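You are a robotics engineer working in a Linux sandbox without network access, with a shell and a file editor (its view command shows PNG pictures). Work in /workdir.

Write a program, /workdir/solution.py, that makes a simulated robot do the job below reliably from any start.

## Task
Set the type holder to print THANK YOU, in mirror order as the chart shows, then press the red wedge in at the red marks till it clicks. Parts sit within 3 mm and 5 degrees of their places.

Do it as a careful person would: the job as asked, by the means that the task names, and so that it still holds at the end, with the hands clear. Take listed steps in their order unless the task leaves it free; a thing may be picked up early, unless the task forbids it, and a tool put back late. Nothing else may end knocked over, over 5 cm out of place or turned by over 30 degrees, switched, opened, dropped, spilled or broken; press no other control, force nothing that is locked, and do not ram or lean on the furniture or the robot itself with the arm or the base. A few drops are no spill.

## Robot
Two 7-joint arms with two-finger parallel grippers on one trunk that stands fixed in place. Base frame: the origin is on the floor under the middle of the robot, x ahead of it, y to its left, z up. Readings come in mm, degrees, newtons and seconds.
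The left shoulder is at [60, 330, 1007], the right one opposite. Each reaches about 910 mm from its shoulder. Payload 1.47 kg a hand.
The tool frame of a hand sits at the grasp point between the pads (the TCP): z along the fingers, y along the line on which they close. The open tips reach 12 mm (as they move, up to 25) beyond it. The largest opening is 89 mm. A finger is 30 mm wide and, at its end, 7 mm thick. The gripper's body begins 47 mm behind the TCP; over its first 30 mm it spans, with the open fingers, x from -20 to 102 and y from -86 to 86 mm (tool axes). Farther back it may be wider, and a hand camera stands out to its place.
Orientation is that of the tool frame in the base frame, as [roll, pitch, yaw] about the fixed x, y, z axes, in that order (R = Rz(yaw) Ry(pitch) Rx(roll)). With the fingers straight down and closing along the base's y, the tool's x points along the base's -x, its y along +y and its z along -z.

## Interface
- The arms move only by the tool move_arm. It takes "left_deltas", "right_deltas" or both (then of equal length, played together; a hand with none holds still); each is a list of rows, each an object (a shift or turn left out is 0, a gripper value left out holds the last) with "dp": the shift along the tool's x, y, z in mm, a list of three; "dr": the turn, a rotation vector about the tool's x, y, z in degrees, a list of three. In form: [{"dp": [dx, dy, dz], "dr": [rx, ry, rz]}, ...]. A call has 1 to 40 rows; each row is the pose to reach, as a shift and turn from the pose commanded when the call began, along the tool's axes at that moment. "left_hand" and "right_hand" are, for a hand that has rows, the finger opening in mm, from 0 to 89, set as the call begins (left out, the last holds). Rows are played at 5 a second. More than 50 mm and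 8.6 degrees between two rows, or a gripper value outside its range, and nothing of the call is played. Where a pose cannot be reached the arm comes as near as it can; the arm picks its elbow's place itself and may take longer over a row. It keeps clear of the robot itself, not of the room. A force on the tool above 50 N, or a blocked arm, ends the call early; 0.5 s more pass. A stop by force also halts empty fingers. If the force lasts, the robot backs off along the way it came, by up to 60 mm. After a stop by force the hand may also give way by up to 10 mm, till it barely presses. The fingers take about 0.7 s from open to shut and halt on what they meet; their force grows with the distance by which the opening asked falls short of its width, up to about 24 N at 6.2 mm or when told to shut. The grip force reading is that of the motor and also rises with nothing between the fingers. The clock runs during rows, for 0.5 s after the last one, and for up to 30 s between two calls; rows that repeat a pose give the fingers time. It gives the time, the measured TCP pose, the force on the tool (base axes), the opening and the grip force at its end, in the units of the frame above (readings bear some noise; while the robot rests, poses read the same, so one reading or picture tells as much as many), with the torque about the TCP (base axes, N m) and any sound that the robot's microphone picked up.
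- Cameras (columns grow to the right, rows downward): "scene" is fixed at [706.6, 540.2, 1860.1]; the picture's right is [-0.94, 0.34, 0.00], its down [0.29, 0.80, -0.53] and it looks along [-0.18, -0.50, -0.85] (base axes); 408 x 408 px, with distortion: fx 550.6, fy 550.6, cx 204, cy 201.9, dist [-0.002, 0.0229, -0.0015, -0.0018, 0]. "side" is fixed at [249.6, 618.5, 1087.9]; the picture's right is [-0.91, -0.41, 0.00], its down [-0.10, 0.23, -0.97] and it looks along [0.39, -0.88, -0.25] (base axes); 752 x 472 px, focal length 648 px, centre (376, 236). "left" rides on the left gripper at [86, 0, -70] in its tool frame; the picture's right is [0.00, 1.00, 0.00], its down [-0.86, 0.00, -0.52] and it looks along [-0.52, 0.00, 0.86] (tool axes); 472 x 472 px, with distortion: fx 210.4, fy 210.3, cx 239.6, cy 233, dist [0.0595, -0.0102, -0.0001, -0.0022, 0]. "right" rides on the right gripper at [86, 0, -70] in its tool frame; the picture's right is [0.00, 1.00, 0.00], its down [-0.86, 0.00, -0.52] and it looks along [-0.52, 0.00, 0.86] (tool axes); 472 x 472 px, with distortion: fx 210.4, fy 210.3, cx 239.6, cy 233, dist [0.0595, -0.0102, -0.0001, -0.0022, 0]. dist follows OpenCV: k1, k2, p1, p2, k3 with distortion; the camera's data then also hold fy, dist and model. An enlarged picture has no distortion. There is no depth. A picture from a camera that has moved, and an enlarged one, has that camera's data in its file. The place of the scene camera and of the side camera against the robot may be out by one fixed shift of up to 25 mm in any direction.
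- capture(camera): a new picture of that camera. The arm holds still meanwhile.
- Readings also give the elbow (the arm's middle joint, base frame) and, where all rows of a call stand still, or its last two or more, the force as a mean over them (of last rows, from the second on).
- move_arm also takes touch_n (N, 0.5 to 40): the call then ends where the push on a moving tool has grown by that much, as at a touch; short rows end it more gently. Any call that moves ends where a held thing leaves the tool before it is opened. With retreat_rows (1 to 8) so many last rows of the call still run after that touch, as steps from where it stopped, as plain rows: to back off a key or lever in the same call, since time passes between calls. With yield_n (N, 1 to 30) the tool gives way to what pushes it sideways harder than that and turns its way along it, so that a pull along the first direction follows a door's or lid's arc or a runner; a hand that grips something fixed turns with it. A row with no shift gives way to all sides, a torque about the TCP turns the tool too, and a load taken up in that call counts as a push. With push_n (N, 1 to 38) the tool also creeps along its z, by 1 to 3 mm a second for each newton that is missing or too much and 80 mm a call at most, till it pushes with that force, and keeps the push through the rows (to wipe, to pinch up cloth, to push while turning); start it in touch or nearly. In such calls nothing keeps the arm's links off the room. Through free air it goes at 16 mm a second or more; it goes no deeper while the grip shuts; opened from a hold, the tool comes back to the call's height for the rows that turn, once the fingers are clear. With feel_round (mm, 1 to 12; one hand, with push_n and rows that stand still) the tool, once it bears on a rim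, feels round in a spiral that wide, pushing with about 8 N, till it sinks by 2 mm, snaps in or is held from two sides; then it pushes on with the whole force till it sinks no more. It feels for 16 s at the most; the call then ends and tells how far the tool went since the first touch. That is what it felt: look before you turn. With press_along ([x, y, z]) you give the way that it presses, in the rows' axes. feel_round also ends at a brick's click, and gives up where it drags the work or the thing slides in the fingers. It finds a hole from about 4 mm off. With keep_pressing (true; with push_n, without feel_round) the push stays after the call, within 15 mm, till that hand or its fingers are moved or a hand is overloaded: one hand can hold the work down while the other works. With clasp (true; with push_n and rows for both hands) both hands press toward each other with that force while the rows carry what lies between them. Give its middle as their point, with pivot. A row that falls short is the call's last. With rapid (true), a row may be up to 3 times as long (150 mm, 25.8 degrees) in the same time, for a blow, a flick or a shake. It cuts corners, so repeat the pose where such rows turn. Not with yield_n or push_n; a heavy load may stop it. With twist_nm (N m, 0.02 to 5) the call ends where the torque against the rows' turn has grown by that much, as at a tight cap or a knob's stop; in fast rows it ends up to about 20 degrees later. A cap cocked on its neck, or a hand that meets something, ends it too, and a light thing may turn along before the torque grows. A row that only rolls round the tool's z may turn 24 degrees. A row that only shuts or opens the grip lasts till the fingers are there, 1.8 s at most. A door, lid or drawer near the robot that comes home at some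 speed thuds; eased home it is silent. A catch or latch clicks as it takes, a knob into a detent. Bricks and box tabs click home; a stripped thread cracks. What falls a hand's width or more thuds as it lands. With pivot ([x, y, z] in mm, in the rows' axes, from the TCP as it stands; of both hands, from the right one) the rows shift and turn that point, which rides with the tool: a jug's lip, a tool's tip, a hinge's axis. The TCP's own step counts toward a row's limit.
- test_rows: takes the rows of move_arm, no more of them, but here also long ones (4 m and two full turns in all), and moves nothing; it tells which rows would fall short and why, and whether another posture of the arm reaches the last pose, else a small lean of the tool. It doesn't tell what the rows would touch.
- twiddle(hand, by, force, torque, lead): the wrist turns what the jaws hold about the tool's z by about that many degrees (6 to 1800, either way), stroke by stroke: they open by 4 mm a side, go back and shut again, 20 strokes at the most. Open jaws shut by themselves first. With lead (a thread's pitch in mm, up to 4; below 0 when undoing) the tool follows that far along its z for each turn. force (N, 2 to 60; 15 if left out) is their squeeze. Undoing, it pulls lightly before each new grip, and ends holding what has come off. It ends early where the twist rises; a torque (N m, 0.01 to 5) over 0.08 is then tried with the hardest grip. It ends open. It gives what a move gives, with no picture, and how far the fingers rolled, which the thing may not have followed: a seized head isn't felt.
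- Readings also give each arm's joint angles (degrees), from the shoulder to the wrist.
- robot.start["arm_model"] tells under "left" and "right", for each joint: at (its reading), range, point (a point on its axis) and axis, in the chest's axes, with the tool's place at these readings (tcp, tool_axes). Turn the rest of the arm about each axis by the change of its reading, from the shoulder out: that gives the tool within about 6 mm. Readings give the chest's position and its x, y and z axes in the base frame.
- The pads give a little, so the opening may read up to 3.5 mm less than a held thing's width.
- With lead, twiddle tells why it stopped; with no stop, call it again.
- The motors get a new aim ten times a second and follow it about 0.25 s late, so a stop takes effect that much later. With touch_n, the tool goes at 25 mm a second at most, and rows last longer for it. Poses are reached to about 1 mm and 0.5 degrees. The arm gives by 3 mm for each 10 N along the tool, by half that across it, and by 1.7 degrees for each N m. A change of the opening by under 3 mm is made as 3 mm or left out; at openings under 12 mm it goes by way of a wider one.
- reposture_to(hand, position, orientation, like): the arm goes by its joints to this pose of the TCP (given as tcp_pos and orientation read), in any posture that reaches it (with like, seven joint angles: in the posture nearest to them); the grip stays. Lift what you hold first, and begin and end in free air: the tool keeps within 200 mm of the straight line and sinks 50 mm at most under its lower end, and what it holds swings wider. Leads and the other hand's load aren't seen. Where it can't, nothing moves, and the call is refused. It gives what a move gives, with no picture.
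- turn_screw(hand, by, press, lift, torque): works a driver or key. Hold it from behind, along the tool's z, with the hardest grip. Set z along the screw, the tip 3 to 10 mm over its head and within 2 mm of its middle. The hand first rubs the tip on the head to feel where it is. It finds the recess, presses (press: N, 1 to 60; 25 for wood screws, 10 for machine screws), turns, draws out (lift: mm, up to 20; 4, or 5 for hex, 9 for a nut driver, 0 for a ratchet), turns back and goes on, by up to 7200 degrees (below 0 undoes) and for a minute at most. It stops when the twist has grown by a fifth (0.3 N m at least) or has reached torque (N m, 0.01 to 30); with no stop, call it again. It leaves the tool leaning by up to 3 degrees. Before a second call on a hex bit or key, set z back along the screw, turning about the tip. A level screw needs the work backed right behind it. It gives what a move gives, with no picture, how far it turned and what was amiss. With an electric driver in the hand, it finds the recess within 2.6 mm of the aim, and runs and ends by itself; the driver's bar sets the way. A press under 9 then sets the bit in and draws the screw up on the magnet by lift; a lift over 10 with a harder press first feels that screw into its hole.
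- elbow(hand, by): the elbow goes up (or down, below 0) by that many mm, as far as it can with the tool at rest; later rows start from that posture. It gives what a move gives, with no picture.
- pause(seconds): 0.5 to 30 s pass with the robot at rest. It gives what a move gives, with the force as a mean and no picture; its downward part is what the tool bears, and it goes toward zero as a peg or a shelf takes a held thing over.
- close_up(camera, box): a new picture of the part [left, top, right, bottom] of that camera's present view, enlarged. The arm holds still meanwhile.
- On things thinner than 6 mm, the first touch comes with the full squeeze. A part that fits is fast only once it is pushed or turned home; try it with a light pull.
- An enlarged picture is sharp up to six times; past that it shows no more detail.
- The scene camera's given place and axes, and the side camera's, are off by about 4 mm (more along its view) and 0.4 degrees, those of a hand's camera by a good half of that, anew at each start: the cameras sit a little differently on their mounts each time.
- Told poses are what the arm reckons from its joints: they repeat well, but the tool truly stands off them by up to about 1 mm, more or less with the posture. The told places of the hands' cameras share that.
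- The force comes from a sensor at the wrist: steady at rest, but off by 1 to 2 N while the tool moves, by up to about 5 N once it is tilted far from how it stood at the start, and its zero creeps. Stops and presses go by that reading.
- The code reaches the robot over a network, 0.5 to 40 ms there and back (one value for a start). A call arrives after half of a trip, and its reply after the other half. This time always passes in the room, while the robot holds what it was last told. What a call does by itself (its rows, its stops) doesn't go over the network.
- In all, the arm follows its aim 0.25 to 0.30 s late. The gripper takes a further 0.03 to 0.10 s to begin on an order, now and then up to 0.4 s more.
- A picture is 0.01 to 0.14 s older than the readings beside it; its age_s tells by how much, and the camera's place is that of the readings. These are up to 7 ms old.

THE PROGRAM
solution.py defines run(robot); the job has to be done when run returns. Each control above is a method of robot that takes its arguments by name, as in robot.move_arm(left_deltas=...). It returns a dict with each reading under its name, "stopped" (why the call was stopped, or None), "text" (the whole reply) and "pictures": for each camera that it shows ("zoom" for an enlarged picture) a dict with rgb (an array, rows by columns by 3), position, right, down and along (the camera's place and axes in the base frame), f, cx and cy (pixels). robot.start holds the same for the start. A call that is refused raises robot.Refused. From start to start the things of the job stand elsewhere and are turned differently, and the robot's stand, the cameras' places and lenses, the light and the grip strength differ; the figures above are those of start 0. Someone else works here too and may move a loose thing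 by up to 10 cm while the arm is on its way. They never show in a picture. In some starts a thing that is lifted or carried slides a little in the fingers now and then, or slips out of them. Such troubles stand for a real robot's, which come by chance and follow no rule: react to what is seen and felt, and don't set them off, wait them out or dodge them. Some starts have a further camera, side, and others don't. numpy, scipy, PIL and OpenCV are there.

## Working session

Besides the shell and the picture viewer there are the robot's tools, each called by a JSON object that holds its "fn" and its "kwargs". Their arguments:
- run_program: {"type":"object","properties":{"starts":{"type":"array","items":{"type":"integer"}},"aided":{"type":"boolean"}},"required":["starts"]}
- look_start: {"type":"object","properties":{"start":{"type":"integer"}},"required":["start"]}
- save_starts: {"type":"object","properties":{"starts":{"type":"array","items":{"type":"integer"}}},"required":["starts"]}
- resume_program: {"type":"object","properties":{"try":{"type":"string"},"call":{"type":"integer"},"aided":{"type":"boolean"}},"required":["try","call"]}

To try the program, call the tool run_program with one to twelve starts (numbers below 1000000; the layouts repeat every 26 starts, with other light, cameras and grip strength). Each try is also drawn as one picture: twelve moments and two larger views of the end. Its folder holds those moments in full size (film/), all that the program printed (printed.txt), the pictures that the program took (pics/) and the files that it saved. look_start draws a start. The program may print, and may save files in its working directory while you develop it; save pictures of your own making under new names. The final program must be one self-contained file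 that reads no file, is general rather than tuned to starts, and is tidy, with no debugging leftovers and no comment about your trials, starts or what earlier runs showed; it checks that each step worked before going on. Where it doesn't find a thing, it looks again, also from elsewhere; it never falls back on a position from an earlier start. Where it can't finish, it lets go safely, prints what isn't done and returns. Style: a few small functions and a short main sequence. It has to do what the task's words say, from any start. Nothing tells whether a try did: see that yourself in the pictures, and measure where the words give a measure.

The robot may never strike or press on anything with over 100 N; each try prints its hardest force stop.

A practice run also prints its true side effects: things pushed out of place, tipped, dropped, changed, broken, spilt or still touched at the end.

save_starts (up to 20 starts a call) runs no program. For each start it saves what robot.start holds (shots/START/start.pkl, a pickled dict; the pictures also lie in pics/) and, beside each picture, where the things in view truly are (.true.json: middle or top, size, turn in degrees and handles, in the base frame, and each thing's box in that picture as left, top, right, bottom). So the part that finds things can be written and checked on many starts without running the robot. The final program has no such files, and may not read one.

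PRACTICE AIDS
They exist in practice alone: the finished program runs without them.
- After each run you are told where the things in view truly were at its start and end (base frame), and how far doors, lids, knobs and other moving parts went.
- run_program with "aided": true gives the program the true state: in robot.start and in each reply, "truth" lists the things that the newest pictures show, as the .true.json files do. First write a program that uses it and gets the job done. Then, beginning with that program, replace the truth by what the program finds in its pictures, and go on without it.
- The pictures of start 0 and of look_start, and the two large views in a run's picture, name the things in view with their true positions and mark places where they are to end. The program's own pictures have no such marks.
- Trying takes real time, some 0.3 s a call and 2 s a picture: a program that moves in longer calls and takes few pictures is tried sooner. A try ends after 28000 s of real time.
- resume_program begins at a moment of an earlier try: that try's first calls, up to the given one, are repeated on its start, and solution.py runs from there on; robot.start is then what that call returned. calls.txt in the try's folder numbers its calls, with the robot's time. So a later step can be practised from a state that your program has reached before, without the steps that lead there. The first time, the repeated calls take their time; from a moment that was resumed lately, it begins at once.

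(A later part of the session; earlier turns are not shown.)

```bash
cd /workdir && cat src/g_bench.py src/h_plan.py
```

```text
# ---------------------------------------------------------------- the bench

class Piece:
    """A loose piece as last seen. It is known once its sign and its front side have been made out."""

    def __init__(self, shape, T):
        self.shape, self.pose = shape, T
        self.sign, self.known = ('wedge', True) if shape is WEDGE else (None, False)

    @property
    def place(self):
        return self.pose[:3, 3]

    @property
    def upright(self):
        return self.pose[2, 2] > 0.98

    def solid(self):
        return self.shape.hull.moved(self.pose)


class Bench:
    """The two arms, and what they have seen of the holder and the pieces.

    The line holds the pieces that are set, the leads are places that need a fresh look, and tried
    lists the grasps of the present piece, so that one that has failed is not taken again.
    """

    def __init__(self, robot):
        self.robot, self.holder, self.fixtures = robot, None, []
        self.pieces, self.line, self.leads, self.tried, self.overviews = [], [], [], [], []
        self.holder_spins = itertools.cycle([(90, 135, 45, 0, 180), (180, 135, 90, 0), (0, 45, 90, 180)])
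        self.survey_stands = itertools.cycle([(0, 90), (40, 180), (-40, 0), (20, 270)])
        self.inspection_angles = itertools.cycle([0, 30, -30])
        self.arms = [Arm(robot, side, self) for side in ('right', 'left')]

    def furnish(self, holder, doubt=0):
        """Place the holder and all that stands round it; the walls are taken nearer by the doubt."""
        self.holder = holder
        self.fixtures = [solid.moved(holder) for solid in (BOARD, HOLDER, CHART, TABLE, *NEIGHBOUR)]
        self.fixtures += [wall.moved(holder @ pose(-doubt, -doubt)) for wall in WALLS]

    def solids(self, without=None):
        return self.fixtures + [piece.solid() for piece in self.pieces if piece is not without]

    def on_holder(self, piece):
        return HOLDER.distance(apply(inv(self.holder), piece.place) * (1, 1, 0)) < 1

    def make_way(self, arm=None):
        """Park the arms, all but one."""
        for other in reversed(self.arms):
            if other is not arm and not agree(other.aim, other.rest, 10, 10):
                other.travel(other.rest)

    def look_at(self, point, distance, sights=(), spins=(0, 180, 90, 135, 45, 270), arms=None):
        """Bring a camera to bear on a point: along one of the sights (bearing, lean), or as steeply as it can."""
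        solids, off_the_wall = self.solids(), [(yaw_of(self.holder) + bearing, 40) for bearing in (45, 0)]
        for sight, arm in itertools.product((*sights, 0, 20, 35, *off_the_wall), arms or self.arms):
            outward = point - arm.pivots[0]
            bearing, lean = sight if np.ndim(sight) else (np.degrees(np.arctan2(outward[1], outward[0])), sight)
            for spin in spins:
                slanted = pose(*point, yaw=bearing, pitch=-lean) @ pose(yaw=yaw_of(self.holder) + spin - bearing)
                T = slanted @ pose(-70, 0, distance - 70) @ DOWNWARD
                if hand_gap(T, 60, solids) > 15 and arm.posture(T) is not None:
                    self.make_way(arm)
                    if arm.route(T):
                        arm.travel(T)
                        arm.grip(60)
                        if arm.calibrate():
                            return arm
        raise Trouble('no camera can be brought to bear on a place')

    def blinds(self, place):
        """What may hide a part of a piece at a place."""
        return ([piece.solid() for piece in self.pieces if 12 < norm(piece.place - place) < 60]
                + [wall.moved(self.holder) for wall in HOLDER_WALLS[1:] if wall.distance(apply(inv(self.holder), place)) < 30])

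    def refit_holder(self, view, blinds=()):
        """Adjust the holder's place to the edges of its top."""
        blinds = [*blinds, *(piece.solid() for piece in self.pieces), CHART.moved(self.holder)]
        share, T = fit_edges(view, lambda eye: HOLDER_RIM, self.holder, SLIDING, (3, 2, 1.2, 0.8, 0.6), blinds)
        if share < 0.35:
            raise Trouble('the holder is not where it was')
        self.furnish(T)

    def find_holder(self):
        """Find the holder from afar and then from above, and feel how high it is."""
        picture = self.robot.close_up(camera='scene', box=[0, 0, 408, 408])['pictures']['zoom']
        self.furnish(match_holder(View(picture), pose(600, -200, HOLDER_TOP), 500, 4, range(0, 360, 5))[1], doubt=25)
        self.make_way()
        arm = self.look_at(self.holder[:3, 3], 290, spins=next(self.holder_spins))
        score, T = match_holder(arm.close_up(self.holder[:3, 3], 170), self.holder, 44, 2, range(-5, 6))
        if score < 0.5:
            raise Trouble('the holder is not to be seen')
        self.furnish(T)
        self.refit_holder(arm.close_up(self.holder[:3, 3], 125))
        arm, over = self.point_at(pose(yaw=90))
        if not arm.glide(pose(z=-10) @ over, step=1, touch_n=3)['stopped']:
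            raise Trouble('the holder is not to be felt')
        self.furnish(pose(z=(arm.tool - over)[2, 3]) @ self.holder)
        arm.glide(LIFT @ over)

    def point_at(self, spot):
        """Bring shut fingers close over a spot in the holder's frame. Returns the arm and its pose at the touch."""
        for arm, yaw in itertools.product(self.arms, (0, 180)):
            over = self.holder @ spot @ pose(z=tip_length(0), yaw=yaw) @ DOWNWARD
            if can_reach(arm, over, 0.1):
                self.make_way(arm)
                arm.travel(LIFT @ over)
                arm.grip(0)
                arm.glide(pose(z=10) @ over, step=10, hold=1)
                return arm, over
        raise Trouble('no hand reaches the holder')

    def study(self, view, shape, place):
        """Enter the piece that a view shows near a place, in the stead of what was thought to be there."""
        guesses = [piece.pose for piece in self.pieces if piece.shape is shape and norm(piece.place - place) < 20]
        score, T = fit_piece(view, shape, place, self.holder, guesses, self.blinds(place))
        if score < FAIR_FIT:
            return None
        piece = Piece(shape, T)
        for old in [old for old in self.pieces if norm(old.place - T[:3, 3]) < 10]:
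            self.pieces.remove(old)
            for turned in (T, T @ pose(yaw=180)):
                if old.shape is shape and agree(old.pose, turned, 5, 10):
                    piece, old.pose = old, turned
        if piece.upright and not piece.known:
            sign, piece.pose, piece.known = read_block(view, piece.pose)
            piece.sign = sign or piece.sign
        self.pieces.append(piece)
        return piece

    def scan(self, arm, view):
        """Study each coloured patch on the table that is not yet accounted for."""
        blinds = [solid.moved(self.holder) for solid in (CHART, *NEIGHBOUR, *RED_MARKS)]
        for shape in (BLOCK, WEDGE):
            for patch in coloured_patches(view, shape, 0.14):
                place, foot = (view.on_level(patch.mean((0, 1)), self.holder[2, 3] + z) for z in (-8, TABLE_TOP))
                known = [piece.solid() for piece in self.pieces if piece.known or not piece.upright]
                if (cv2.contourArea(patch) > 12 * view.scale(place) ** 2 and norm((place - view.eye)[:2]) < 280
                        and TABLE.distance(apply(inv(self.holder), foot)) < 12
                        and not any(solid.hides(view.eye, foot) for solid in blinds + known)):
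                    self.study(arm.close_up(place, 30), shape, place)

    def look_round(self, place, spin=90):
        """Scan the part of the table round a place."""
        arm = self.look_at(np.append(place[:2], self.holder[2, 3] + BOARD_TOP), 290,
                           spins=spin + np.array([0, 45, -45, 90, -90, 180]))
        for left in (0, 222):
            self.overviews.append(arm.picture(left, 0, 250))
            self.scan(arm, self.overviews[-1])

    def survey(self):
        """Look the whole table over, each time from other places."""
        shift, spin = next(self.survey_stands)
        for x, y in ((240, 90), (240, -80), (0, -50), (-220, -80), (-220, 100)):
            self.look_round(apply(self.holder, (x + shift, y, 0)), spin)

    def search(self):
        """Look for a missing piece: where the last overviews hint at a block on its face, or else everywhere."""
        hints = [fit for view in self.overviews for fit in face_down_blocks(view, view.middle, 170, self.holder)]
        checked, self.overviews = [], []
        for score, T in ranked(hints):
            if score > FAIR_FIT and len(checked) < 3 and gap(T[:3, 3], self.solids() + checked) > 5:
                piece = Piece(BLOCK, T)
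                self.pieces.append(piece)
                checked.append(piece.solid())
                try:
                    return self.inspect(piece)
                except Trouble:
                    self.pieces = [other for other in self.pieces if other is not piece]
        self.survey()

    def inspect(self, piece):
        """Look closely at a piece's top and front, each time from another angle."""
        bearings = sorted(yaw_of(piece.pose) + np.array([-90, 90]) + next(self.inspection_angles),
                          key=lambda bearing: -np.cos(np.radians(bearing)))
        self.confirm(self.look_at(piece.place, 170, [(bearing, 25) for bearing in bearings]), piece)

    def holds(self, piece, slot):
        """Whether a look from the front shows the piece sitting in its slot, the right way round."""
        arm = self.look_at(piece.place, 170, [(yaw_of(self.holder) + 90, 25)], spins=(90, 135, 45, 0, 180))
        view = arm.close_up(piece.place, 30)
        share, T = best(fit_edges(view, piece.shape.outline, self.holder @ slot @ pose(x), SLIDING, (1.5, 1, 0.7),
                                  self.blinds(piece.place)) for x in (0, -2, 2))
        sign, turned, _ = read_block(view, T) if piece.shape is BLOCK else ('wedge', T, True)
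        if share < FAIR_FIT or sign != piece.sign:
            return False
        piece.pose = T if sign == 'flower' else turned
        return agree(piece.pose, self.holder @ slot, 3.5, 5)

    def confirm(self, arm, piece):
        """Make sure that a piece is where it was thought to be, and see what else is round it."""
        found = self.study(arm.close_up(piece.place, 30), piece.shape, piece.place) is piece
        if not found and piece in self.pieces:
            self.pieces.remove(piece)
        self.scan(arm, arm.close_up(piece.place, 90))
        if not found:
            raise Trouble('a piece is not where it was')


# ---------------------------------------------------------------- planning grasps

HOVER, LIFT = pose(z=60), pose(z=40)
FINGER_REACH, FINGER_ROOM, SPARE_OPENING = 25, 1.7, 9
GRASP_ANGLES = [quarter + angle for quarter in range(0, 360, 90) for angle in (0, 20, 35, 55, 70)]
STANDING = [pose(yaw=yaw) for yaw in range(0, 360, 45)]
LYING = [turn @ pose(pitch=pitch, roll=roll) for turn in STANDING for pitch, roll in ((90, 0), (-90, 0), (0, 90), (0, -90))]


@functools.cache
def bites(shape, axis, angle):
    """The grasps across one axis of a piece from one angle, as tool poses in its frame, the firmest first."""
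    attitude = frame(np.roll(np.eye(3), axis - 1, axis=0), 0) @ pose(pitch=angle)
    face = grid(*(np.arange(size) + 0.5 - size / 2 if index != axis else [0] for index, size in enumerate(shape.size)))
    found = []
    for offset, depth in itertools.product(np.linspace(-11.5, 11.5, 11), range(4, -8, -1)):
        grasp = attitude @ pose(offset, 0, depth - FINGER_REACH)
        x, _, z = apply(inv(grasp), face).T
        area = np.sum((abs(x) < 15) & (z < FINGER_REACH))
        found += [(area - abs(offset), grasp)] * int(area > 55)
    return [grasp for _, grasp in ranked(found)]


def grasp_width(shape, grasp):
    return round(shape.size @ abs(grasp[:3, 1]))


def finger_room(shape, grasp, T, solids):
    """The room that the hand has when it takes or leaves a piece at the pose T."""
    width = grasp_width(shape, grasp)
    return min(hand_gap(T @ grasp, opening, solids) for opening in (width + SPARE_OPENING, width))


def near(solids, T):
    return [solid for solid in solids if solid.distance(T[:3, 3]) < 170]


def points_down(tool, slope):
    """Whether the fingers point downward, and close along a line that slopes by no more than that."""
    return tool[2, 2] < -0.5 and abs(tool[2, 1]) < slope


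def can_reach(arm, tool, slope):
    return points_down(tool, slope) and all(arm.posture(up @ tool) is not None for up in (np.eye(4), HOVER))


def all_ways(bench, shape):
    """Each arm with each angle at which it may hold a piece, and the grasps from that angle."""
    return [(arm, [grasp @ pose(yaw=flip) for grasp in bites(shape, axis, angle)])
            for axis, angle, flip, arm in itertools.product(range(3), GRASP_ANGLES, (0, 180), bench.arms)]


def moves(bench, shape, ways, T, targets, solids):
    """Each target to which a piece can be brought from the pose T, with the arm and the grasp for it."""
    @functools.cache
    def takes(index):
        (arm, grasps), around = ways[index], near(solids, T)
        failed = any(other is arm and agree(tool, T @ grasps[0], 25, 10) for other, tool in bench.tried)
        return not failed and can_reach(arm, T @ grasps[0], 0.35) and [
            grasp for grasp in grasps if finger_room(shape, grasp, T, around) > FINGER_ROOM]

    def leaves(index, target):
        (arm, grasps), around = ways[index], near(solids, target)
        if points_down(target @ grasps[0], 0.1) and takes(index) and can_reach(arm, target @ grasps[0], 0.1):
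            for grasp in takes(index):
                if (finger_room(shape, grasp, target, around) > FINGER_ROOM
                        and can_reach(arm, T @ grasp, 0.35) and can_reach(arm, target @ grasp, 0.1)):
                    return arm, grasp, target
        return None

    def awkwardness(index, target):
        arm, grasps = ways[index]
        leans = sum((1 + (end @ grasps[0])[2, 2]) ** 2 for end in (T, target))
        return leans + 0.01 * bench.arms.index(arm) + 0.005 * abs(grasps[0][2, 1])

    downward = [index for index, (_, grasps) in enumerate(ways) if points_down(T @ grasps[0], 0.35)]
    for target in targets:
        order = sorted(downward, key=lambda index: awkwardness(index, target))
        yield from itertools.islice(filter(None, (leaves(index, target) for index in order)), 1)


def resting_poses(bench, piece, turns):
    """Poses of a piece on free parts of the board, the roomy and near ones first."""
    spots = apply(bench.holder, grid(range(-250, 251, 10), range(-50, 121, 10), [BOARD_TOP]))
    room = gap(spots + (0, 0, 20), [solid for solid in bench.solids(without=piece)
                                    if solid.corners[:, 2].max() > spots[0, 2] + 1])
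    merit = np.minimum(room, 50) - 0.05 * norm(spots - piece.place, axis=1) - 0.08 * norm(spots - bench.arms[0].pivots[0], axis=1)
    chosen = []
    for spot in spots[room > 22][np.argsort(-merit[room > 22])]:
        if all(norm(spot - other) > 45 for other in chosen):
            chosen.append(spot)
    turns = [frame(bench.holder[:3, :3], 0) @ turn for turn in turns]
    return [pose(*spot - (0, 0, apply(turn, piece.shape.hull.corners)[:, 2].min())) @ turn
            for spot in chosen[:14] for turn in turns]


def rough_move(bench, piece):
    """A move that takes a piece with level jaws, as squarely as there is room for, and puts it down as it is; or None."""
    attitude, solids = frame(bench.holder[:3, :3].T @ piece.pose[:3, :3], 0), bench.solids(without=piece)
    targets = resting_poses(bench, piece, [turn @ attitude for turn in STANDING])
    ways = [(arm, grasps) for arm, grasps in all_ways(bench, piece.shape) if abs(grasps[0][1, 1]) > 0.9]
    twists = [inv(attitude) @ pose(yaw=yaw) for yaw in range(0, 180, 12)]
    plans = (moves(bench, piece.shape, [(arm, twist @ grasps) for arm, grasps in ways], piece.pose, targets, solids)
             for twist in sorted(twists, key=lambda twist: grasp_width(piece.shape, twist)))
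    return next(itertools.chain.from_iterable(plans), None)


def plan_move(bench, piece, slot, is_due):
    """A move that sets a piece into a slot if it is due, or else one that brings it a step nearer to that; or None.

    The steps lead from lying to standing to the slot.
    """
    solids, ways = bench.solids(without=piece), all_ways(bench, piece.shape)
    steps = [[slot], resting_poses(bench, piece, STANDING), resting_poses(bench, piece, LYING)]
    steep = [(arm, grasps) for arm, grasps in ways if grasps[0][2, 2] < -0.9 and abs(grasps[0][1, 1]) > 0.9]

    def options(T, step):
        return moves(bench, piece.shape, ways if step else steep, T, steps[step], solids)

    for step in range(0 if is_due else 1, 3):
        for arm, grasp, target in itertools.islice(options(piece.pose, step), 30):
            if step == 0 or any(options(target, step - 1)):
                return arm, grasp, target
    return rough_move(bench, piece)


def tracks(bench, start, goal):
    """Ways to carry a piece: straight or in front of the holder, and first those on which a slip would do the least harm."""
    (first, _, low), (last, _, high) = apply(inv(bench.holder), [start, goal]).clip(-250, 250)
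    middles = np.array([start, goal]), apply(bench.holder, [(first, -48, low), (last, -48, high)])
    things = [piece.solid() for piece in bench.pieces] + [solid.moved(bench.holder) for solid in (HOLDER, CHART)]

    def risk(track):
        points = np.vstack([spread(a, b, 5)[1:] for a, b in itertools.pairwise(track)])
        _, inward, height = (apply(inv(bench.holder), points) - (0, TABLE_EDGE, TABLE_TOP)).T
        points[:, 2] = bench.holder[2, 3] - 10
        return height @ (0.1 + 8 * np.exp(-inward / 30) + np.exp(-gap(points, things).clip(10) / 15))

    return sorted((np.array([start, *middle + (0, 0, lift), goal]) for middle in middles for lift in (0, 20)), key=risk)
```

```bash
cd /workdir && cat src/i_handle.py; cat dev/x_log.py dev/t39.py dev/t40.py dev/lib.py
```

```text
# ---------------------------------------------------------------- handling pieces

def glide_freely(arm, goal, **options):
    stopped = arm.glide(goal, **options)['stopped']
    if stopped or not agree(arm.tool, goal, 4, 3):
        arm.aim = arm.tool
        raise Trouble(stopped or 'a pose was not reached')


def rise(bench, arm):
    """Go straight up until the fingers and their load are above the pieces."""
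    height = bench.holder[2, 3] + 70 - arm.aim[2, 3]
    if height > 1:
        arm.glide(pose(z=height) @ arm.aim, step=8)


def pick_up(bench, arm, piece, grasp):
    width = grasp_width(piece.shape, grasp)
    if not arm.calibrated:
        bench.look_at(piece.place, 290, arms=[arm])
    bench.make_way(arm)
    arm.grip(width + SPARE_OPENING)
    arm.travel(HOVER @ piece.pose @ grasp)
    glide_freely(arm, arm.aim)
    bench.confirm(arm, piece)
    if finger_room(piece.shape, grasp, piece.pose, bench.solids(without=piece)) < 0.5:
        raise Trouble('the fingers have no room')
    bench.pieces.remove(piece)
    glide_freely(arm, pose(z=32) @ piece.pose @ grasp, hold=1)
    glide_freely(arm, piece.pose @ grasp, step=4, touch_n=4)
    arm.grip(0)
    if not piece.shape.size[abs(grasp[:3, 1]).argmax()] - 2 < arm.opening < width + 2:
        arm.grip(arm.opening + SPARE_OPENING)
        raise Trouble('a piece is not well in the fingers')
    arm.load = piece, grasp
    glide_freely(arm, LIFT @ arm.aim, step=8, hold=1)


def grasp_seen(arm, shape, grasp):
    """The grasp as the camera shows it, for a piece may have slid in the fingers; None if it can't be made out."""
    T = arm.tool @ inv(grasp)
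    view, (across, closing, down) = arm.close_up(T[:3, 3], 30), arm.tool[:3, :3].T
    fits = []
    for x, z, turn in grid(range(-6, 7, 3), range(-6, 7, 3), range(-16, 17, 8)):
        guess = frame(Rotation.from_rotvec(turn * closing, degrees=True).as_matrix() @ T[:3, :3],
                      T[:3, 3] + x * across + z * down)
        share, seen = fit_edges(view, shape.outline, guess, shifts_and_turn(closing), (1.5, 1, 0.6))
        fits.append((share - np.dot(apart(T, seen), (0.02, 0.003)), seen))
    score, seen = best(fits)
    return inv(seen) @ arm.tool if score > 0.45 else None


def carry(bench, arm, target):
    """Bring the piece in the fingers over a target. Returns the grasp as it is then, if it still suits the target."""
    piece, grasp = arm.load
    ways = tracks(bench, (arm.aim @ inv(grasp))[:3, 3], (LIFT @ target)[:3, 3])
    arm.travel(LIFT @ target @ grasp, apply(inv(grasp), piece.shape.points), ways)
    glide_freely(arm, arm.aim)
    if arm.opening < 5:
        raise Trouble('a piece has slipped out')
    seen = grasp_seen(arm, piece.shape, grasp)
    if seen is not None:
        arm.load = piece, seen
        if (not agree(seen, grasp, 2, 3) and arm.posture(target @ seen) is None
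                or finger_room(piece.shape, seen, target, bench.solids()) < -1.5):
            raise Trouble('a piece has slid in the fingers')
    return seen


def let_go(bench, arm):
    arm.grip(arm.opening + SPARE_OPENING)
    arm.load = None
    rise(bench, arm)


def put_down(bench, arm, target):
    carry(bench, arm, target)
    goal = target @ arm.load[1]
    glide_freely(arm, pose(z=20) @ goal, hold=1)
    if not arm.glide(pose(z=4) @ goal, step=3, touch_n=3, hold=1)['stopped']:
        arm.glide(pose(z=-8) @ goal, step=0.7, touch_n=2)
    let_go(bench, arm)


def set_aside(bench, arm):
    """Put what the fingers hold on a free part of the board, or failing that straight down."""
    (piece, grasp), solids = arm.load, bench.solids()
    for target in resting_poses(bench, piece, STANDING) + resting_poses(bench, piece, LYING):
        if (can_reach(arm, target @ grasp, 0.1) and finger_room(piece.shape, grasp, target, solids) > 0.5
                and arm.route(LIFT @ target @ grasp, apply(inv(grasp), piece.shape.points))):
            return put_down(bench, arm, target)
    arm.glide(pose(z=-110) @ arm.aim, step=3, touch_n=2)
    let_go(bench, arm)


def insert(bench, arm, shape, slot):
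    """Lower a piece into the channel; a block goes in a little way off its neighbour and is slid up to it."""
    grasp = carry(bench, arm, bench.holder @ slot)
    if grasp is None:
        raise Trouble('the piece in the fingers is not to be made out')
    hand = box((-17, 17), (-45, 45), (-30, 27)).moved(arm.tool), shape.hull.moved(arm.tool @ inv(grasp))
    bench.refit_holder(arm.picture(86, 0, 300), hand)

    def at(x, z):
        return bench.holder @ pose(x, 0, z) @ slot @ grasp

    aside = 3 if shape is BLOCK else 0
    glide_freely(arm, at(aside, 32), hold=1)
    glide_freely(arm, at(aside, 12), step=4, touch_n=4, hold=1)
    if shape is BLOCK:
        glide_freely(arm, at(aside, 2), step=1.2, touch_n=8, hold=1)
        arm.glide(at(-4, 2), step=0.5, touch_n=2)
        arm.glide(pose(z=-5) @ arm.aim, step=0.7, touch_n=3)
    else:
        arm.glide(at(0, 0), step=0.7, touch_n=5)
    let_go(bench, arm)


def free_hands(bench):
    """Lift the hands off the table, put down what they hold, and note where that may be found."""
    for arm in bench.arms:
        rise(bench, arm)
        if arm.load:
            if arm.opening > 5:
                set_aside(bench, arm)
            bench.leads.append(arm.tool[:3, 3])
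        arm.load = None


def move(bench, piece, slot, is_due):
    """Set a piece into a slot if it is due, or bring it a step nearer to that."""
    goal = bench.holder @ slot
    plan = plan_move(bench, piece, goal, is_due)
    if not plan:
        bench.tried = []
        bench.inspect(piece)
        raise Trouble('there is no way to move a piece')
    arm, grasp, target = plan
    bench.tried.append((arm, piece.pose @ grasp))
    bench.leads = [piece.place]
    pick_up(bench, arm, piece, grasp)
    if target is goal:
        insert(bench, arm, piece.shape, slot)
    else:
        put_down(bench, arm, target)
    piece.pose, bench.leads = target, [target[:3, 3]]
    bench.pieces.append(piece)
    if target is goal and bench.holds(piece, slot):
        bench.line.append(piece)
    else:
        bench.inspect(piece)
    bench.leads = []


def work_on(bench, sign, slot):
    """Take the next step toward having the piece with a sign in its slot; strays on the holder come first."""
    free_hands(bench)
    while bench.leads:
        bench.look_round(bench.leads.pop())
    loose = [piece for piece in bench.pieces if piece not in bench.line]
    pieces = ([piece for piece in loose if bench.on_holder(piece)] or [piece for piece in loose if piece.sign == sign]
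              or [piece for piece in loose if not piece.sign])
    if not pieces:
        return bench.search()
    piece = min(pieces, key=lambda piece: apart(piece.pose, bench.holder @ slot)[0])
    if piece.upright and not piece.known:
        bench.inspect(piece)
    if piece.sign == sign or not piece.upright or bench.on_holder(piece):
        move(bench, piece, slot, piece.known and piece.sign == sign)
    elif not piece.sign:
        bench.pieces.remove(piece)


def set_piece(bench, sign, slot):
    count, bench.tried, bench.overviews = len(bench.line), [], []
    for _ in range(20):
        try:
            work_on(bench, sign, slot)
        except Trouble as trouble:
            print(f'{sign}: {trouble}')
        if len(bench.line) > count:
            return
    raise Trouble(f'the {sign} could not be set')


def press_wedge(bench):
    """Press on the wedge's head, with the fingers clear of the last block, harder each time till it clicks."""
    arm, over = bench.point_at(WEDGE_SLOT @ pose(11.5, 0, WEDGE.size[2] / 2))
    clicked = any(arm.glide(pose(z=-12) @ over, step=0.7, touch_n=force).get('heard') for force in (17, 22, 27))
    arm.glide(LIFT @ over)
    if not clicked:
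        raise Trouble('the wedge does not click')


def proofread(bench):
    for piece, slot in zip(bench.line, [*SLOTS, WEDGE_SLOT]):
        if not bench.holds(piece, slot):
            raise Trouble(f'the {piece.sign} is not seen in its place')


def clear_hands(bench):
    free_hands(bench)
    bench.make_way()


# ---------------------------------------------------------------- the job

def persist(step, bench):
    """Give a step three tries."""
    for _ in range(2):
        try:
            return step(bench)
        except Trouble as trouble:
            print(f'{trouble}; trying again')
    return step(bench)


def run(robot):
    bench, order = Bench(robot), [*LINE, 'wedge']
    try:
        persist(Bench.find_holder, bench)
        for sign, slot in zip(order, [*SLOTS, WEDGE_SLOT]):
            set_piece(bench, sign, slot)
        persist(press_wedge, bench)
        persist(proofread, bench)
        print('The line is set and the wedge has clicked.')
    except Trouble as trouble:
        print(f'Not done: {trouble}. Pieces still to be set: {order[len(bench.line):]}.')
    try:
        persist(clear_hands, bench)
    except Trouble as trouble:
        print(f'The hands are not parked: {trouble}.')


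# ---- dev logging
import pickle, traceback, time as _time
_run=run
def run(robot):
    np.set_printoptions(precision=1,suppress=True,linewidth=200)
    pickle.dump({k:v for k,v in robot.start.items() if k!='pictures'},open('start.pkl','wb'))
    f=open('log.txt','w'); S=dict(n=0,b=None); rec=[]; sw=[]
    def L(*a): __import__('builtins').print(*a,file=f,flush=True)
    def hf(T):
        b=S['b']
        if b is None or b.holder is None: return T[:3,3]
        A=inv(b.holder)@T; return f"{A[:3,3]} y{yaw_of(A):.1f} t{np.degrees(np.arccos(min(1,abs(A[2,2])))):.1f}{'' if A[2,2]>0 else 'd'}"
    def wrap(name):
        g=getattr(robot,name)
        def w(**k):
            t0=S.get('t') or 0; r0=S.get('r',robot.start)
            try: r=g(**k)
            except robot.Refused as e:
                L(S['n'],'REFUSED',name,str(e)[:80],np.array(S.get(k.get('hand','right')+'_joint angles')),np.array(k.get('like'))); raise
            if name=='reposture_to':
                key=k['hand']+'_joint angles'; sw.append((S['n']+1,k['hand'],S.get(key) or robot.start[key],k['like'],r[key],r['time']-t0,r['stopped']))
            for key in ('left_joint angles','right_joint angles'): S[key]=r.get(key,S.get(key))
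            S['n']+=1; S['r']=r; S['t']=r.get('time',S.get('t')); return r
        setattr(robot,name,w)
    for n in ('move_arm','reposture_to','close_up','pause'): wrap(n)
    def dump(name,a):
        b=S['b']
        pickle.dump(dict(holder=b.holder,pieces=[(p.shape is WEDGE,p.pose,p.sign,p.known,p in b.line) for p in b.pieces],arms=[(x.joints,x.aim,x.tool,x.opening) for x in b.arms],args=[x.pose if isinstance(x,Piece) else x for x in a if isinstance(x,(np.ndarray,Piece))]),open(f"state_{S['n']}_{name}.pkl",'wb'))
    def patch(owner,name,after):
        g=owner[name] if isinstance(owner,dict) else getattr(owner,name)
        def w(*a,**k):
            try: r=g(*a,**k)
            except Trouble as e:
                L(S['n'],'!!',name,e); dump(name,a); raise
            after(r,*a,**k); return r
        if isinstance(owner,dict): owner[name]=w
        else: setattr(owner,name,w)
    G=globals()
    def snd(r): return 'HEARD '+r['heard'] if r.get('heard') else ''
    patch(Bench,'__init__',lambda r,b,rb:S.update(b=b))
    patch(Arm,'glide',lambda r,a,goal,**k:L(S['n'],'  gl',a.side[0],hf(a.tool),'e',(a.tool-goal)[:3,3]@S['b'].holder[:3,:3],'F',np.array(r[a.side+'_contact_force'])@S['b'].holder[:3,:3],'w',a.opening,k.get('touch_n',''),(r['stopped'] or '')[:60],snd(r)))
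    patch(Arm,'travel',lambda r,a,goal,*x:L(S['n'],'  tr',a.side[0],hf(a.tool),a.joints.round().astype(int),snd(S['r'])))
    patch(Arm,'calibrate',lambda r,a:(L('cal',a.side,r,a.mount_error[:3,3]) if not S.get(a.side) else None,S.update({a.side:r})))
    patch(G,'fit_piece',lambda r,v,sh,p,*x:(L(S['n'],' fit','W' if sh is WEDGE else 'B',round(r[0],2),hf(r[1])),rec.append((S['n'],'piece',sh is WEDGE,r[1],v.axes,v.eye,v.focal,v.centre))))
    patch(G,'read_block',lambda r,*a:L('   read',r[0],r[2]))
    def pb(r,sc):
        pass
    def pf(r,v,ef,T,fr,re,bl=()):
        if S.get('trace'):
            p=apply(r[1],ef(apply(inv(r[1]),v.eye))[:,0]); p=p[np.all([v.shows(p),*(~b.hides(v.eye,p) for b in bl)],axis=0)]
            S.setdefault('fits',[]).append((r[0],r[1],T,(S['n'],'edges',p,v.axes,v.eye,v.focal,v.centre)))
    patch(G,'fit_edges',pf)
    def traced(owner,name):
        g=owner[name] if isinstance(owner,dict) else getattr(owner,name)
        def w(*a,**k):
            S['trace']=S.get('trace',0)+1; S['fits']=[]
            try: return g(*a,**k)
            finally:
                S['trace']-=1
                if S['fits']:
                    T0=S['fits'][len(S['fits'])//2 if name=='grasp_seen' else 0][2]
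                    sc,T,_,r=max(S['fits'],key=lambda f:f[0]-(name=='grasp_seen')*np.dot(apart(T0,f[1]),(0.02,0.003))); rec.append(r)
                    L(S['n'],' ',name,round(sc,2),'n',len(r[2]),'d',(T-T0)[:3,3]@S['b'].holder[:3,:3],turn_of(inv(T0)@T)); S['fits']=[]
        owner.__setitem__(name,w) if isinstance(owner,dict) else setattr(owner,name,w)
    traced(G,'grasp_seen'); traced(Bench,'refit_holder'); traced(Bench,'holds')
    patch(Bench,'find_holder',lambda r,b:L('holder',b.holder[:3,3],yaw_of(b.holder)))
    patch(Bench,'survey',lambda r,b:L('SURVEY',[(p.sign,p.known,apply(inv(b.holder),p.place)[:2].round().astype(int).tolist()) for p in b.pieces]))
    patch(G,'plan_move',lambda r,b,p,s,d:(L(S['n'],'NOPLAN',p.sign,hf(p.pose)),dump('noplan',(p,s))) if r is None else L(S['n'],'PLAN',p.sign,hf(p.pose),'->',hf(r[2]),r[0].side,'grasp',r[1][:3,3],r[1][:3,2]))
    patch(G,'work_on',lambda *a:None)
    patch(G,'press_wedge',lambda *a:L(S['n'],'PRESSED time',S['t']))
    patch(G,'set_piece',lambda r,b,sg,sl:L(S['n'],'SET',sg,hf(b.line[-1].pose),'want',sl[0,3],'time',S['t']))
    if 'stress' in G: stress(L,S,hf)
    G['print']=lambda *a:L('>>',*a) if not str(a[0]).startswith(('The line','Not done','The hands')) else __import__('builtins').print(str(a[0])[:70])
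    try: _run(robot)
    except Exception: L(traceback.format_exc()); __import__('builtins').print(traceback.format_exc()[-300:])
    pickle.dump(rec,open('rec.pkl','wb')); pickle.dump(sw,open('sweeps.pkl','wb'))
exec(open('/workdir/dev/lib.py').read())
import re
from multiprocessing import Pool
def nums(l): return list(map(float,re.findall(r'-?\d+\.?\d*',l)))
def collect(run):
    d=run_dir(run); L=open(d+'/log.txt').read().split('\n'); rec=pickle.load(open(d+'/rec.pkl','rb')); Z=zooms(run); out=[]; plan=None
    for i,l in enumerate(L):
        if l.startswith('holder'): x=nums(l); H=pose(*x[:3],yaw=x[3])
        if 'refit_holder' in l and 'H' in dir():
            x=nums(l); H=H@pose(*x[3:6],yaw=x[8])
        if ' PLAN ' in l: plan=l
        if '  grasp_seen' in l and plan:
            t=plan.split('->')[1]; x=nums(t); n=int(l.split()[0])
            if x[4]==0 and 't0.0d' not in t:
                g=nums(L[i-1].split('gl')[1]); yaw=g[3]+yaw_of(H)
                r=[r for r in rec if r[0]==n][-1]
                out.append(dict(run=run,n=n,file=Z[n],cam=r[-4:],T=H@pose(x[0],x[1],x[2]+40,x[3]),closing=pose(yaw=yaw)[:3,1],tilt=g[4],wedge='wedge' in plan,slot=abs(x[1])<0.1 and abs(x[0])<100,old=nums(l)))
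            plan=None
    return out
def view(c):
    p=json.load(open(c['file'][:-4]+'.json')); p['rgb']=cv2.imread(c['file'])[...,::-1].copy(); v=View(p); v.rgb=p['rgb']; v.axes,v.eye,v.focal,v.centre=c['cam']; return v
def fits(c):
    v=view(c); T=c['T']; closing=c['closing']; shape=WEDGE if c['wedge'] else BLOCK; across=np.cross(closing,(0,0,1)); out=[]
    for x, z, turn in grid(range(-6, 7, 3), range(-6, 7, 3), range(-16, 17, 8)):
        guess = frame(Rotation.from_rotvec(turn * closing, degrees=True).as_matrix() @ T[:3, :3], T[:3, 3] + x * across + z * np.array([0,0,1]))
        share, seen = fit_edges(v, shape.outline, guess, shifts_and_turn(closing), (1.5, 1, 0.6))
        out.append((share,len(shape.outline(apply(inv(seen),v.eye))),*apart(T,seen),seen))
    c['fits']=out; return c
if __name__=='__main__' and len(sys.argv)==1:
    runs=[d.split('/')[-1] for p in ('024','025','031','032','034') for d in glob.glob(f'/workdir/runs/{p}*')]
    C=sum(map(collect,runs),[]); print(len(C))
    C=Pool(2).map(fits,C); pickle.dump(C,open('/tmp/grasps.pkl','wb'))
import sys; A=sys.argv[1:]; sys.argv=sys.argv[:1]+['x']
exec(open('/workdir/dev/t39.py').read())
C=pickle.load(open('/tmp/grasps.pkl','rb'))
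def pick(c,f):
    n0=c['fits'][62][1]; F=c['fits']
    return max(F,key=lambda r:f(r[0],r[1],r[2],r[3]))
R={'old':lambda s,n,d,a:s-0.02*d-0.003*a,
   'n':lambda s,n,d,a:s*n/120-0.02*d-0.003*a,
   'n-.3':lambda s,n,d,a:(s-0.3)*n/120-0.02*d-0.003*a,
   'n-.3b':lambda s,n,d,a:(s-0.3)*n/120-0.01*d-0.003*a,
   'n-.4':lambda s,n,d,a:(s-0.4)*n/120-0.01*d-0.003*a,
   'sqrt':lambda s,n,d,a:s*(n/120)**.5-0.02*d-0.003*a}
for k,f in R.items():
    for name,sel in (('slot',lambda c:c['slot'] and not c['wedge']),('wedge',lambda c:c['wedge']),('board',lambda c:not c['slot'] and not c['wedge'])):
        P=np.array([pick(c,f)[:4] for c in C if sel(c)])
        print(k,name,len(P),'a>3,5,10:',[(P[:,3]>t).sum() for t in (3,5,10)],'d>2,4:',[(P[:,2]>t).sum() for t in (2,4)],'minshare %.2f'%P[:,0].min(),end=' | ')
    print()
if A:
    f=R[A[0]]; ims=[];tx=[]
    for c in C:
        r=pick(c,f)
        if r[3]>5 or r[2]>3.5:
            v=view(c); sh=WEDGE if c['wedge'] else BLOCK; im=draw(v,apply(c['T'],sh.outline(apply(inv(c['T']),v.eye))[:,0]),(0,120,255),r=1.2)
            ims.append(draw(v,apply(r[4],sh.outline(apply(inv(r[4]),v.eye))[:,0]),im=im,r=1.5)); tx.append(f"{c['run']} {c['n']} {r[0]:.2f} d{r[2]:.1f} a{r[3]:.0f}")
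    print(len(ims)); sheet(ims[:24],6,266,texts=tx[:24])
import sys,time,glob,pickle,json; sys.path.insert(0,'/workdir/dev')
from truth import *
exec(''.join(open(f).read() for f in sorted(glob.glob('/workdir/src/[a-z]_*.py'))))
np.set_printoptions(precision=2,suppress=True,linewidth=170)
def load(run):
    D=pickle.load(open(glob.glob(f'/workdir/runs/{run}')[-1]+'/data.pkl','rb'))
    for l in D['log']: l['pic']['rgb']=cv2.imdecode(l['pic']['rgb'],1)
    return D
def view_of(l):
    v=View(l['pic'],np.eye(4) if l['tool'] is None else l['tool']@l['lens']@inv(l['tool'])); v.rgb=l['pic']['rgb']; return v
def draw(v,pts,col=(0,255,0),im=None,r=1):
    im=v.rgb.copy() if im is None else im
    for u in v.pixels(pts):
        if abs(u).max()<5000: cv2.circle(im,tuple(np.round(u*16).astype(int).tolist()),int(r*16),col,-1,cv2.LINE_AA,4)
    return im
def label(im,t,y=14,s=0.45):
    cv2.putText(im,str(t),(2,y),0,s,(0,0,0),3); cv2.putText(im,str(t),(2,y),0,s,(255,255,255),1); return im
def sheet(ims,cols,size=None,out='/workdir/v/a.png',texts=None):
    if size: ims=[cv2.resize(i,(size,size*i.shape[0]//i.shape[1]),interpolation=cv2.INTER_AREA) for i in ims]
    if texts: ims=[label(i.copy(),t,12,0.38) for i,t in zip(ims,texts)]
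    ims=list(ims)
    while len(ims)%cols: ims.append(ims[0]*0)
    cv2.imwrite(out,np.vstack([np.hstack(ims[i:i+cols]) for i in range(0,len(ims),cols)])[...,::-1])
def true_holder(s):
    H,A=holder_truth(s) if s%26!=17 else (np.array([681,-105]),-90)
    if s%26==14: H=np.array([443,-520])
    return pose(*H,773,yaw=A)
STARTS=(58,85,117,144,160,197,224,252,283)
def true_pose(s,name,c):
    t=min([t for t in start_truth(s) if t['name']==name],key=lambda t:norm(np.subtract(t['centre'],c)))
    return t,pose(*t['centre'][:2],t['foot_top_z'][0]+13.5,yaw=t['yaw'])
def things(D):
    return {(t['name'],tuple(t['centre'])):t for l in D['log'] for t in (l['truth'] or []) if 'block' in t['name'] or 'wedge' in t['name']}
def true_pose(D,key):
    t=things(D)[key]
    return t,pose(*t['centre'][:2],t['foot_top_z'][0]+13.5,yaw=t['yaw'])

class Rb: pass
def restore(run,name='*'):
    run=sorted(glob.glob('/workdir/runs/'+run+'*'))[-1]; D=pickle.load(open(sorted(glob.glob(run+f'/state_{name}.pkl'))[0],'rb'))
    r=Rb(); r.start=pickle.load(open((glob.glob(run+'/start.pkl')+[f"/workdir/shots/{int(run.split('start')[1])%26}/start.pkl"])[0],'rb')); b=Bench(r); b.furnish(D['holder'])
    for w,T,sg,kn,ln in D['pieces']:
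        p=Piece(WEDGE if w else BLOCK,T); p.sign,p.known=sg,kn; b.pieces.append(p); b.line+=[p]*ln
    for a,x in zip(b.arms,D['arms']): a.joints,a.aim,a.tool,a.opening=x
    return b,D['args']

def run_dir(run): return sorted(glob.glob('/workdir/runs/'+run+'*'))[-1]
def zooms(run):
    run=run_dir(run)
    return dict(zip([int(l.split()[0]) for l in open(run+'/calls.txt') if 'close_up' in l],sorted(glob.glob(run+'/pics/*_zoom.png'),key=lambda f:int(f.split('/')[-1].split('_')[0]))))
def zoom(run,n):
    f=zooms(run)[n]; p=json.load(open(f[:-4]+'.json')); p['rgb']=cv2.imread(f)[...,::-1].copy(); return p
def rec_view(run,n):
    rec=pickle.load(open(run_dir(run)+'/rec.pkl','rb')); r=[r for r in rec if r[0]==n][-1]
    p=zoom(run,n); v=View(p); v.rgb=p['rgb']; v.axes,v.eye,v.focal,v.centre=r[-4:]; return v,r
```

```bash
cd /workdir && d=$(ls -d runs/034_start45*) && grep -n "holds\|>>\|read\|PRESSED" $d/log.txt | tail -50 | cut -c1-170; ls runs | tail -8
```

```text
313:448   holds 0.8 n 107 d [ 0.4 -0.2  0. ] [ 0.   0.  -0.2]
340:   read Y True
341:488   holds 0.69 n 105 d [-0.9 -1.7  0. ] [ 0.   0.  -0.7]
404:   read heart True
430:   read heart True
431:621   holds 0.75 n 105 d [ 0.2 -0.8  0. ] [ 0.   0.  -0.2]
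456:   read K True
457:652   holds 0.78 n 105 d [ 0.  -0.5  0. ] [ 0.   0.  -0.3]
482:   read N True
483:680   holds 0.78 n 106 d [ 0.1 -0.3  0. ] [ 0.   0.  -0.6]
531:   read A True
532:748   holds 0.81 n 102 d [-0.3 -0.5  0. ] [ 0.   0.  -0.4]
577:   read H True
578:805   holds 0.82 n 106 d [-0.6 -1.   0. ] [ 0.   0.  -0.2]
646:   read T True
670:   read T True
671:945   holds 0.77 n 105 d [-0.7 -0.8  0. ] [ 0.   0.  -0.5]
697:   read flower True
698:979   holds 0.82 n 106 d [-1. -1.  0.] [ 0.   0.  -0.8]
765:1066   holds 0.74 n 61 d [ 0.3 -0.5  0. ] [ 0.   0.  -0.2]
772:1071 PRESSED time 1570.3
775:   read None False
776:1074   holds 0.59 n 81 d [ 1.6 -1.1  0. ] [ 0.  0. -0.]
777:>> the flower is not seen in its place; trying again
780:   read None False
781:1077   holds 0.62 n 80 d [ 1.6 -1.1  0. ] [0.  0.  0.1]
782:>> the flower is not seen in its place; trying again
785:   read flower True
786:1080   holds 0.58 n 106 d [-1.1 -1.1  0. ] [ 0.   0.  -0.8]
789:   read U True
790:1083   holds 0.67 n 105 d [-0.4 -0.9  0. ] [ 0.   0.  -0.5]
793:   read O True
794:1086   holds 0.66 n 105 d [-0.4 -0.8  0. ] [ 0.   0.  -0.3]
797:   read Y True
798:1089   holds 0.72 n 105 d [-0.6 -1.2  0. ] [ 0.   0.  -0.5]
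801:   read heart True
802:1092   holds 0.62 n 105 d [-0.8 -1.   0. ] [0.  0.  0.1]
805:   read K True
806:1095   holds 0.64 n 106 d [-0.8 -0.9  0. ] [ 0.   0.  -1.5]
809:   read N True
810:1098   holds 0.64 n 100 d [-1.1 -0.6  0. ] [ 0.   0.  -0.1]
813:   read A True
814:1101   holds 0.7 n 105 d [-1.1 -1.   0. ] [ 0.   0.  -0.1]
817:   read H True
818:1104   holds 0.71 n 105 d [-1.2 -1.4  0. ] [ 0.   0.  -0.9]
821:   read T True
822:1107   holds 0.62 n 105 d [-1.4 -1.2  0. ] [ 0.   0.  -0.9]
825:   read flower True
826:1110   holds 0.78 n 105 d [-1.3 -1.1  0. ] [ 0.   0.  -0.4]
829:1113   holds 0.92 n 61 d [ 0.2 -0.8  0. ] [ 0.   0.  -0.1]
032_start52
032_start54
033_start29
033_start45
033_start50
034_start29
034_start36
034_start45
```

```bash
cd /workdir && cat dev/show.py; C=3 python3 dev/show.py 034_start45 1074 1077 1080 1083 1092 1107
```

```text
# show.py RUN n1 n2 ... : pictures with their fits
exec(open('/workdir/dev/lib.py').read())
import os
run=sorted(glob.glob('/workdir/runs/'+sys.argv[1]+'*'))[-1]; rec=pickle.load(open(run+'/rec.pkl','rb')); ims=[]; tx=[]
Z=dict(zip([int(l.split()[0]) for l in open(run+'/calls.txt') if 'close_up' in l],sorted(glob.glob(run+'/pics/*_zoom.png'),key=lambda f:int(f.split('/')[-1].split('_')[0]))))
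for n in map(int,sys.argv[2:]):
    im=cv2.imread(Z[n])[...,::-1].copy()
    for r in rec:
        if r[0]!=n: continue
        v=View.__new__(View); v.axes,v.eye,v.focal,v.centre=r[-4:]
        if r[1]=='piece': T=r[3]; pts=apply(T,(WEDGE if r[2] else BLOCK).outline(apply(inv(T),v.eye))[:,0])
        else: pts=r[2]
        im=draw(v,pts,im=im,r=1.3)
    ims.append(im); tx.append(n)
c=int(os.environ.get('C',min(4,len(ims)))); sheet(ims,c,min(472,1600//c),texts=tx)
```

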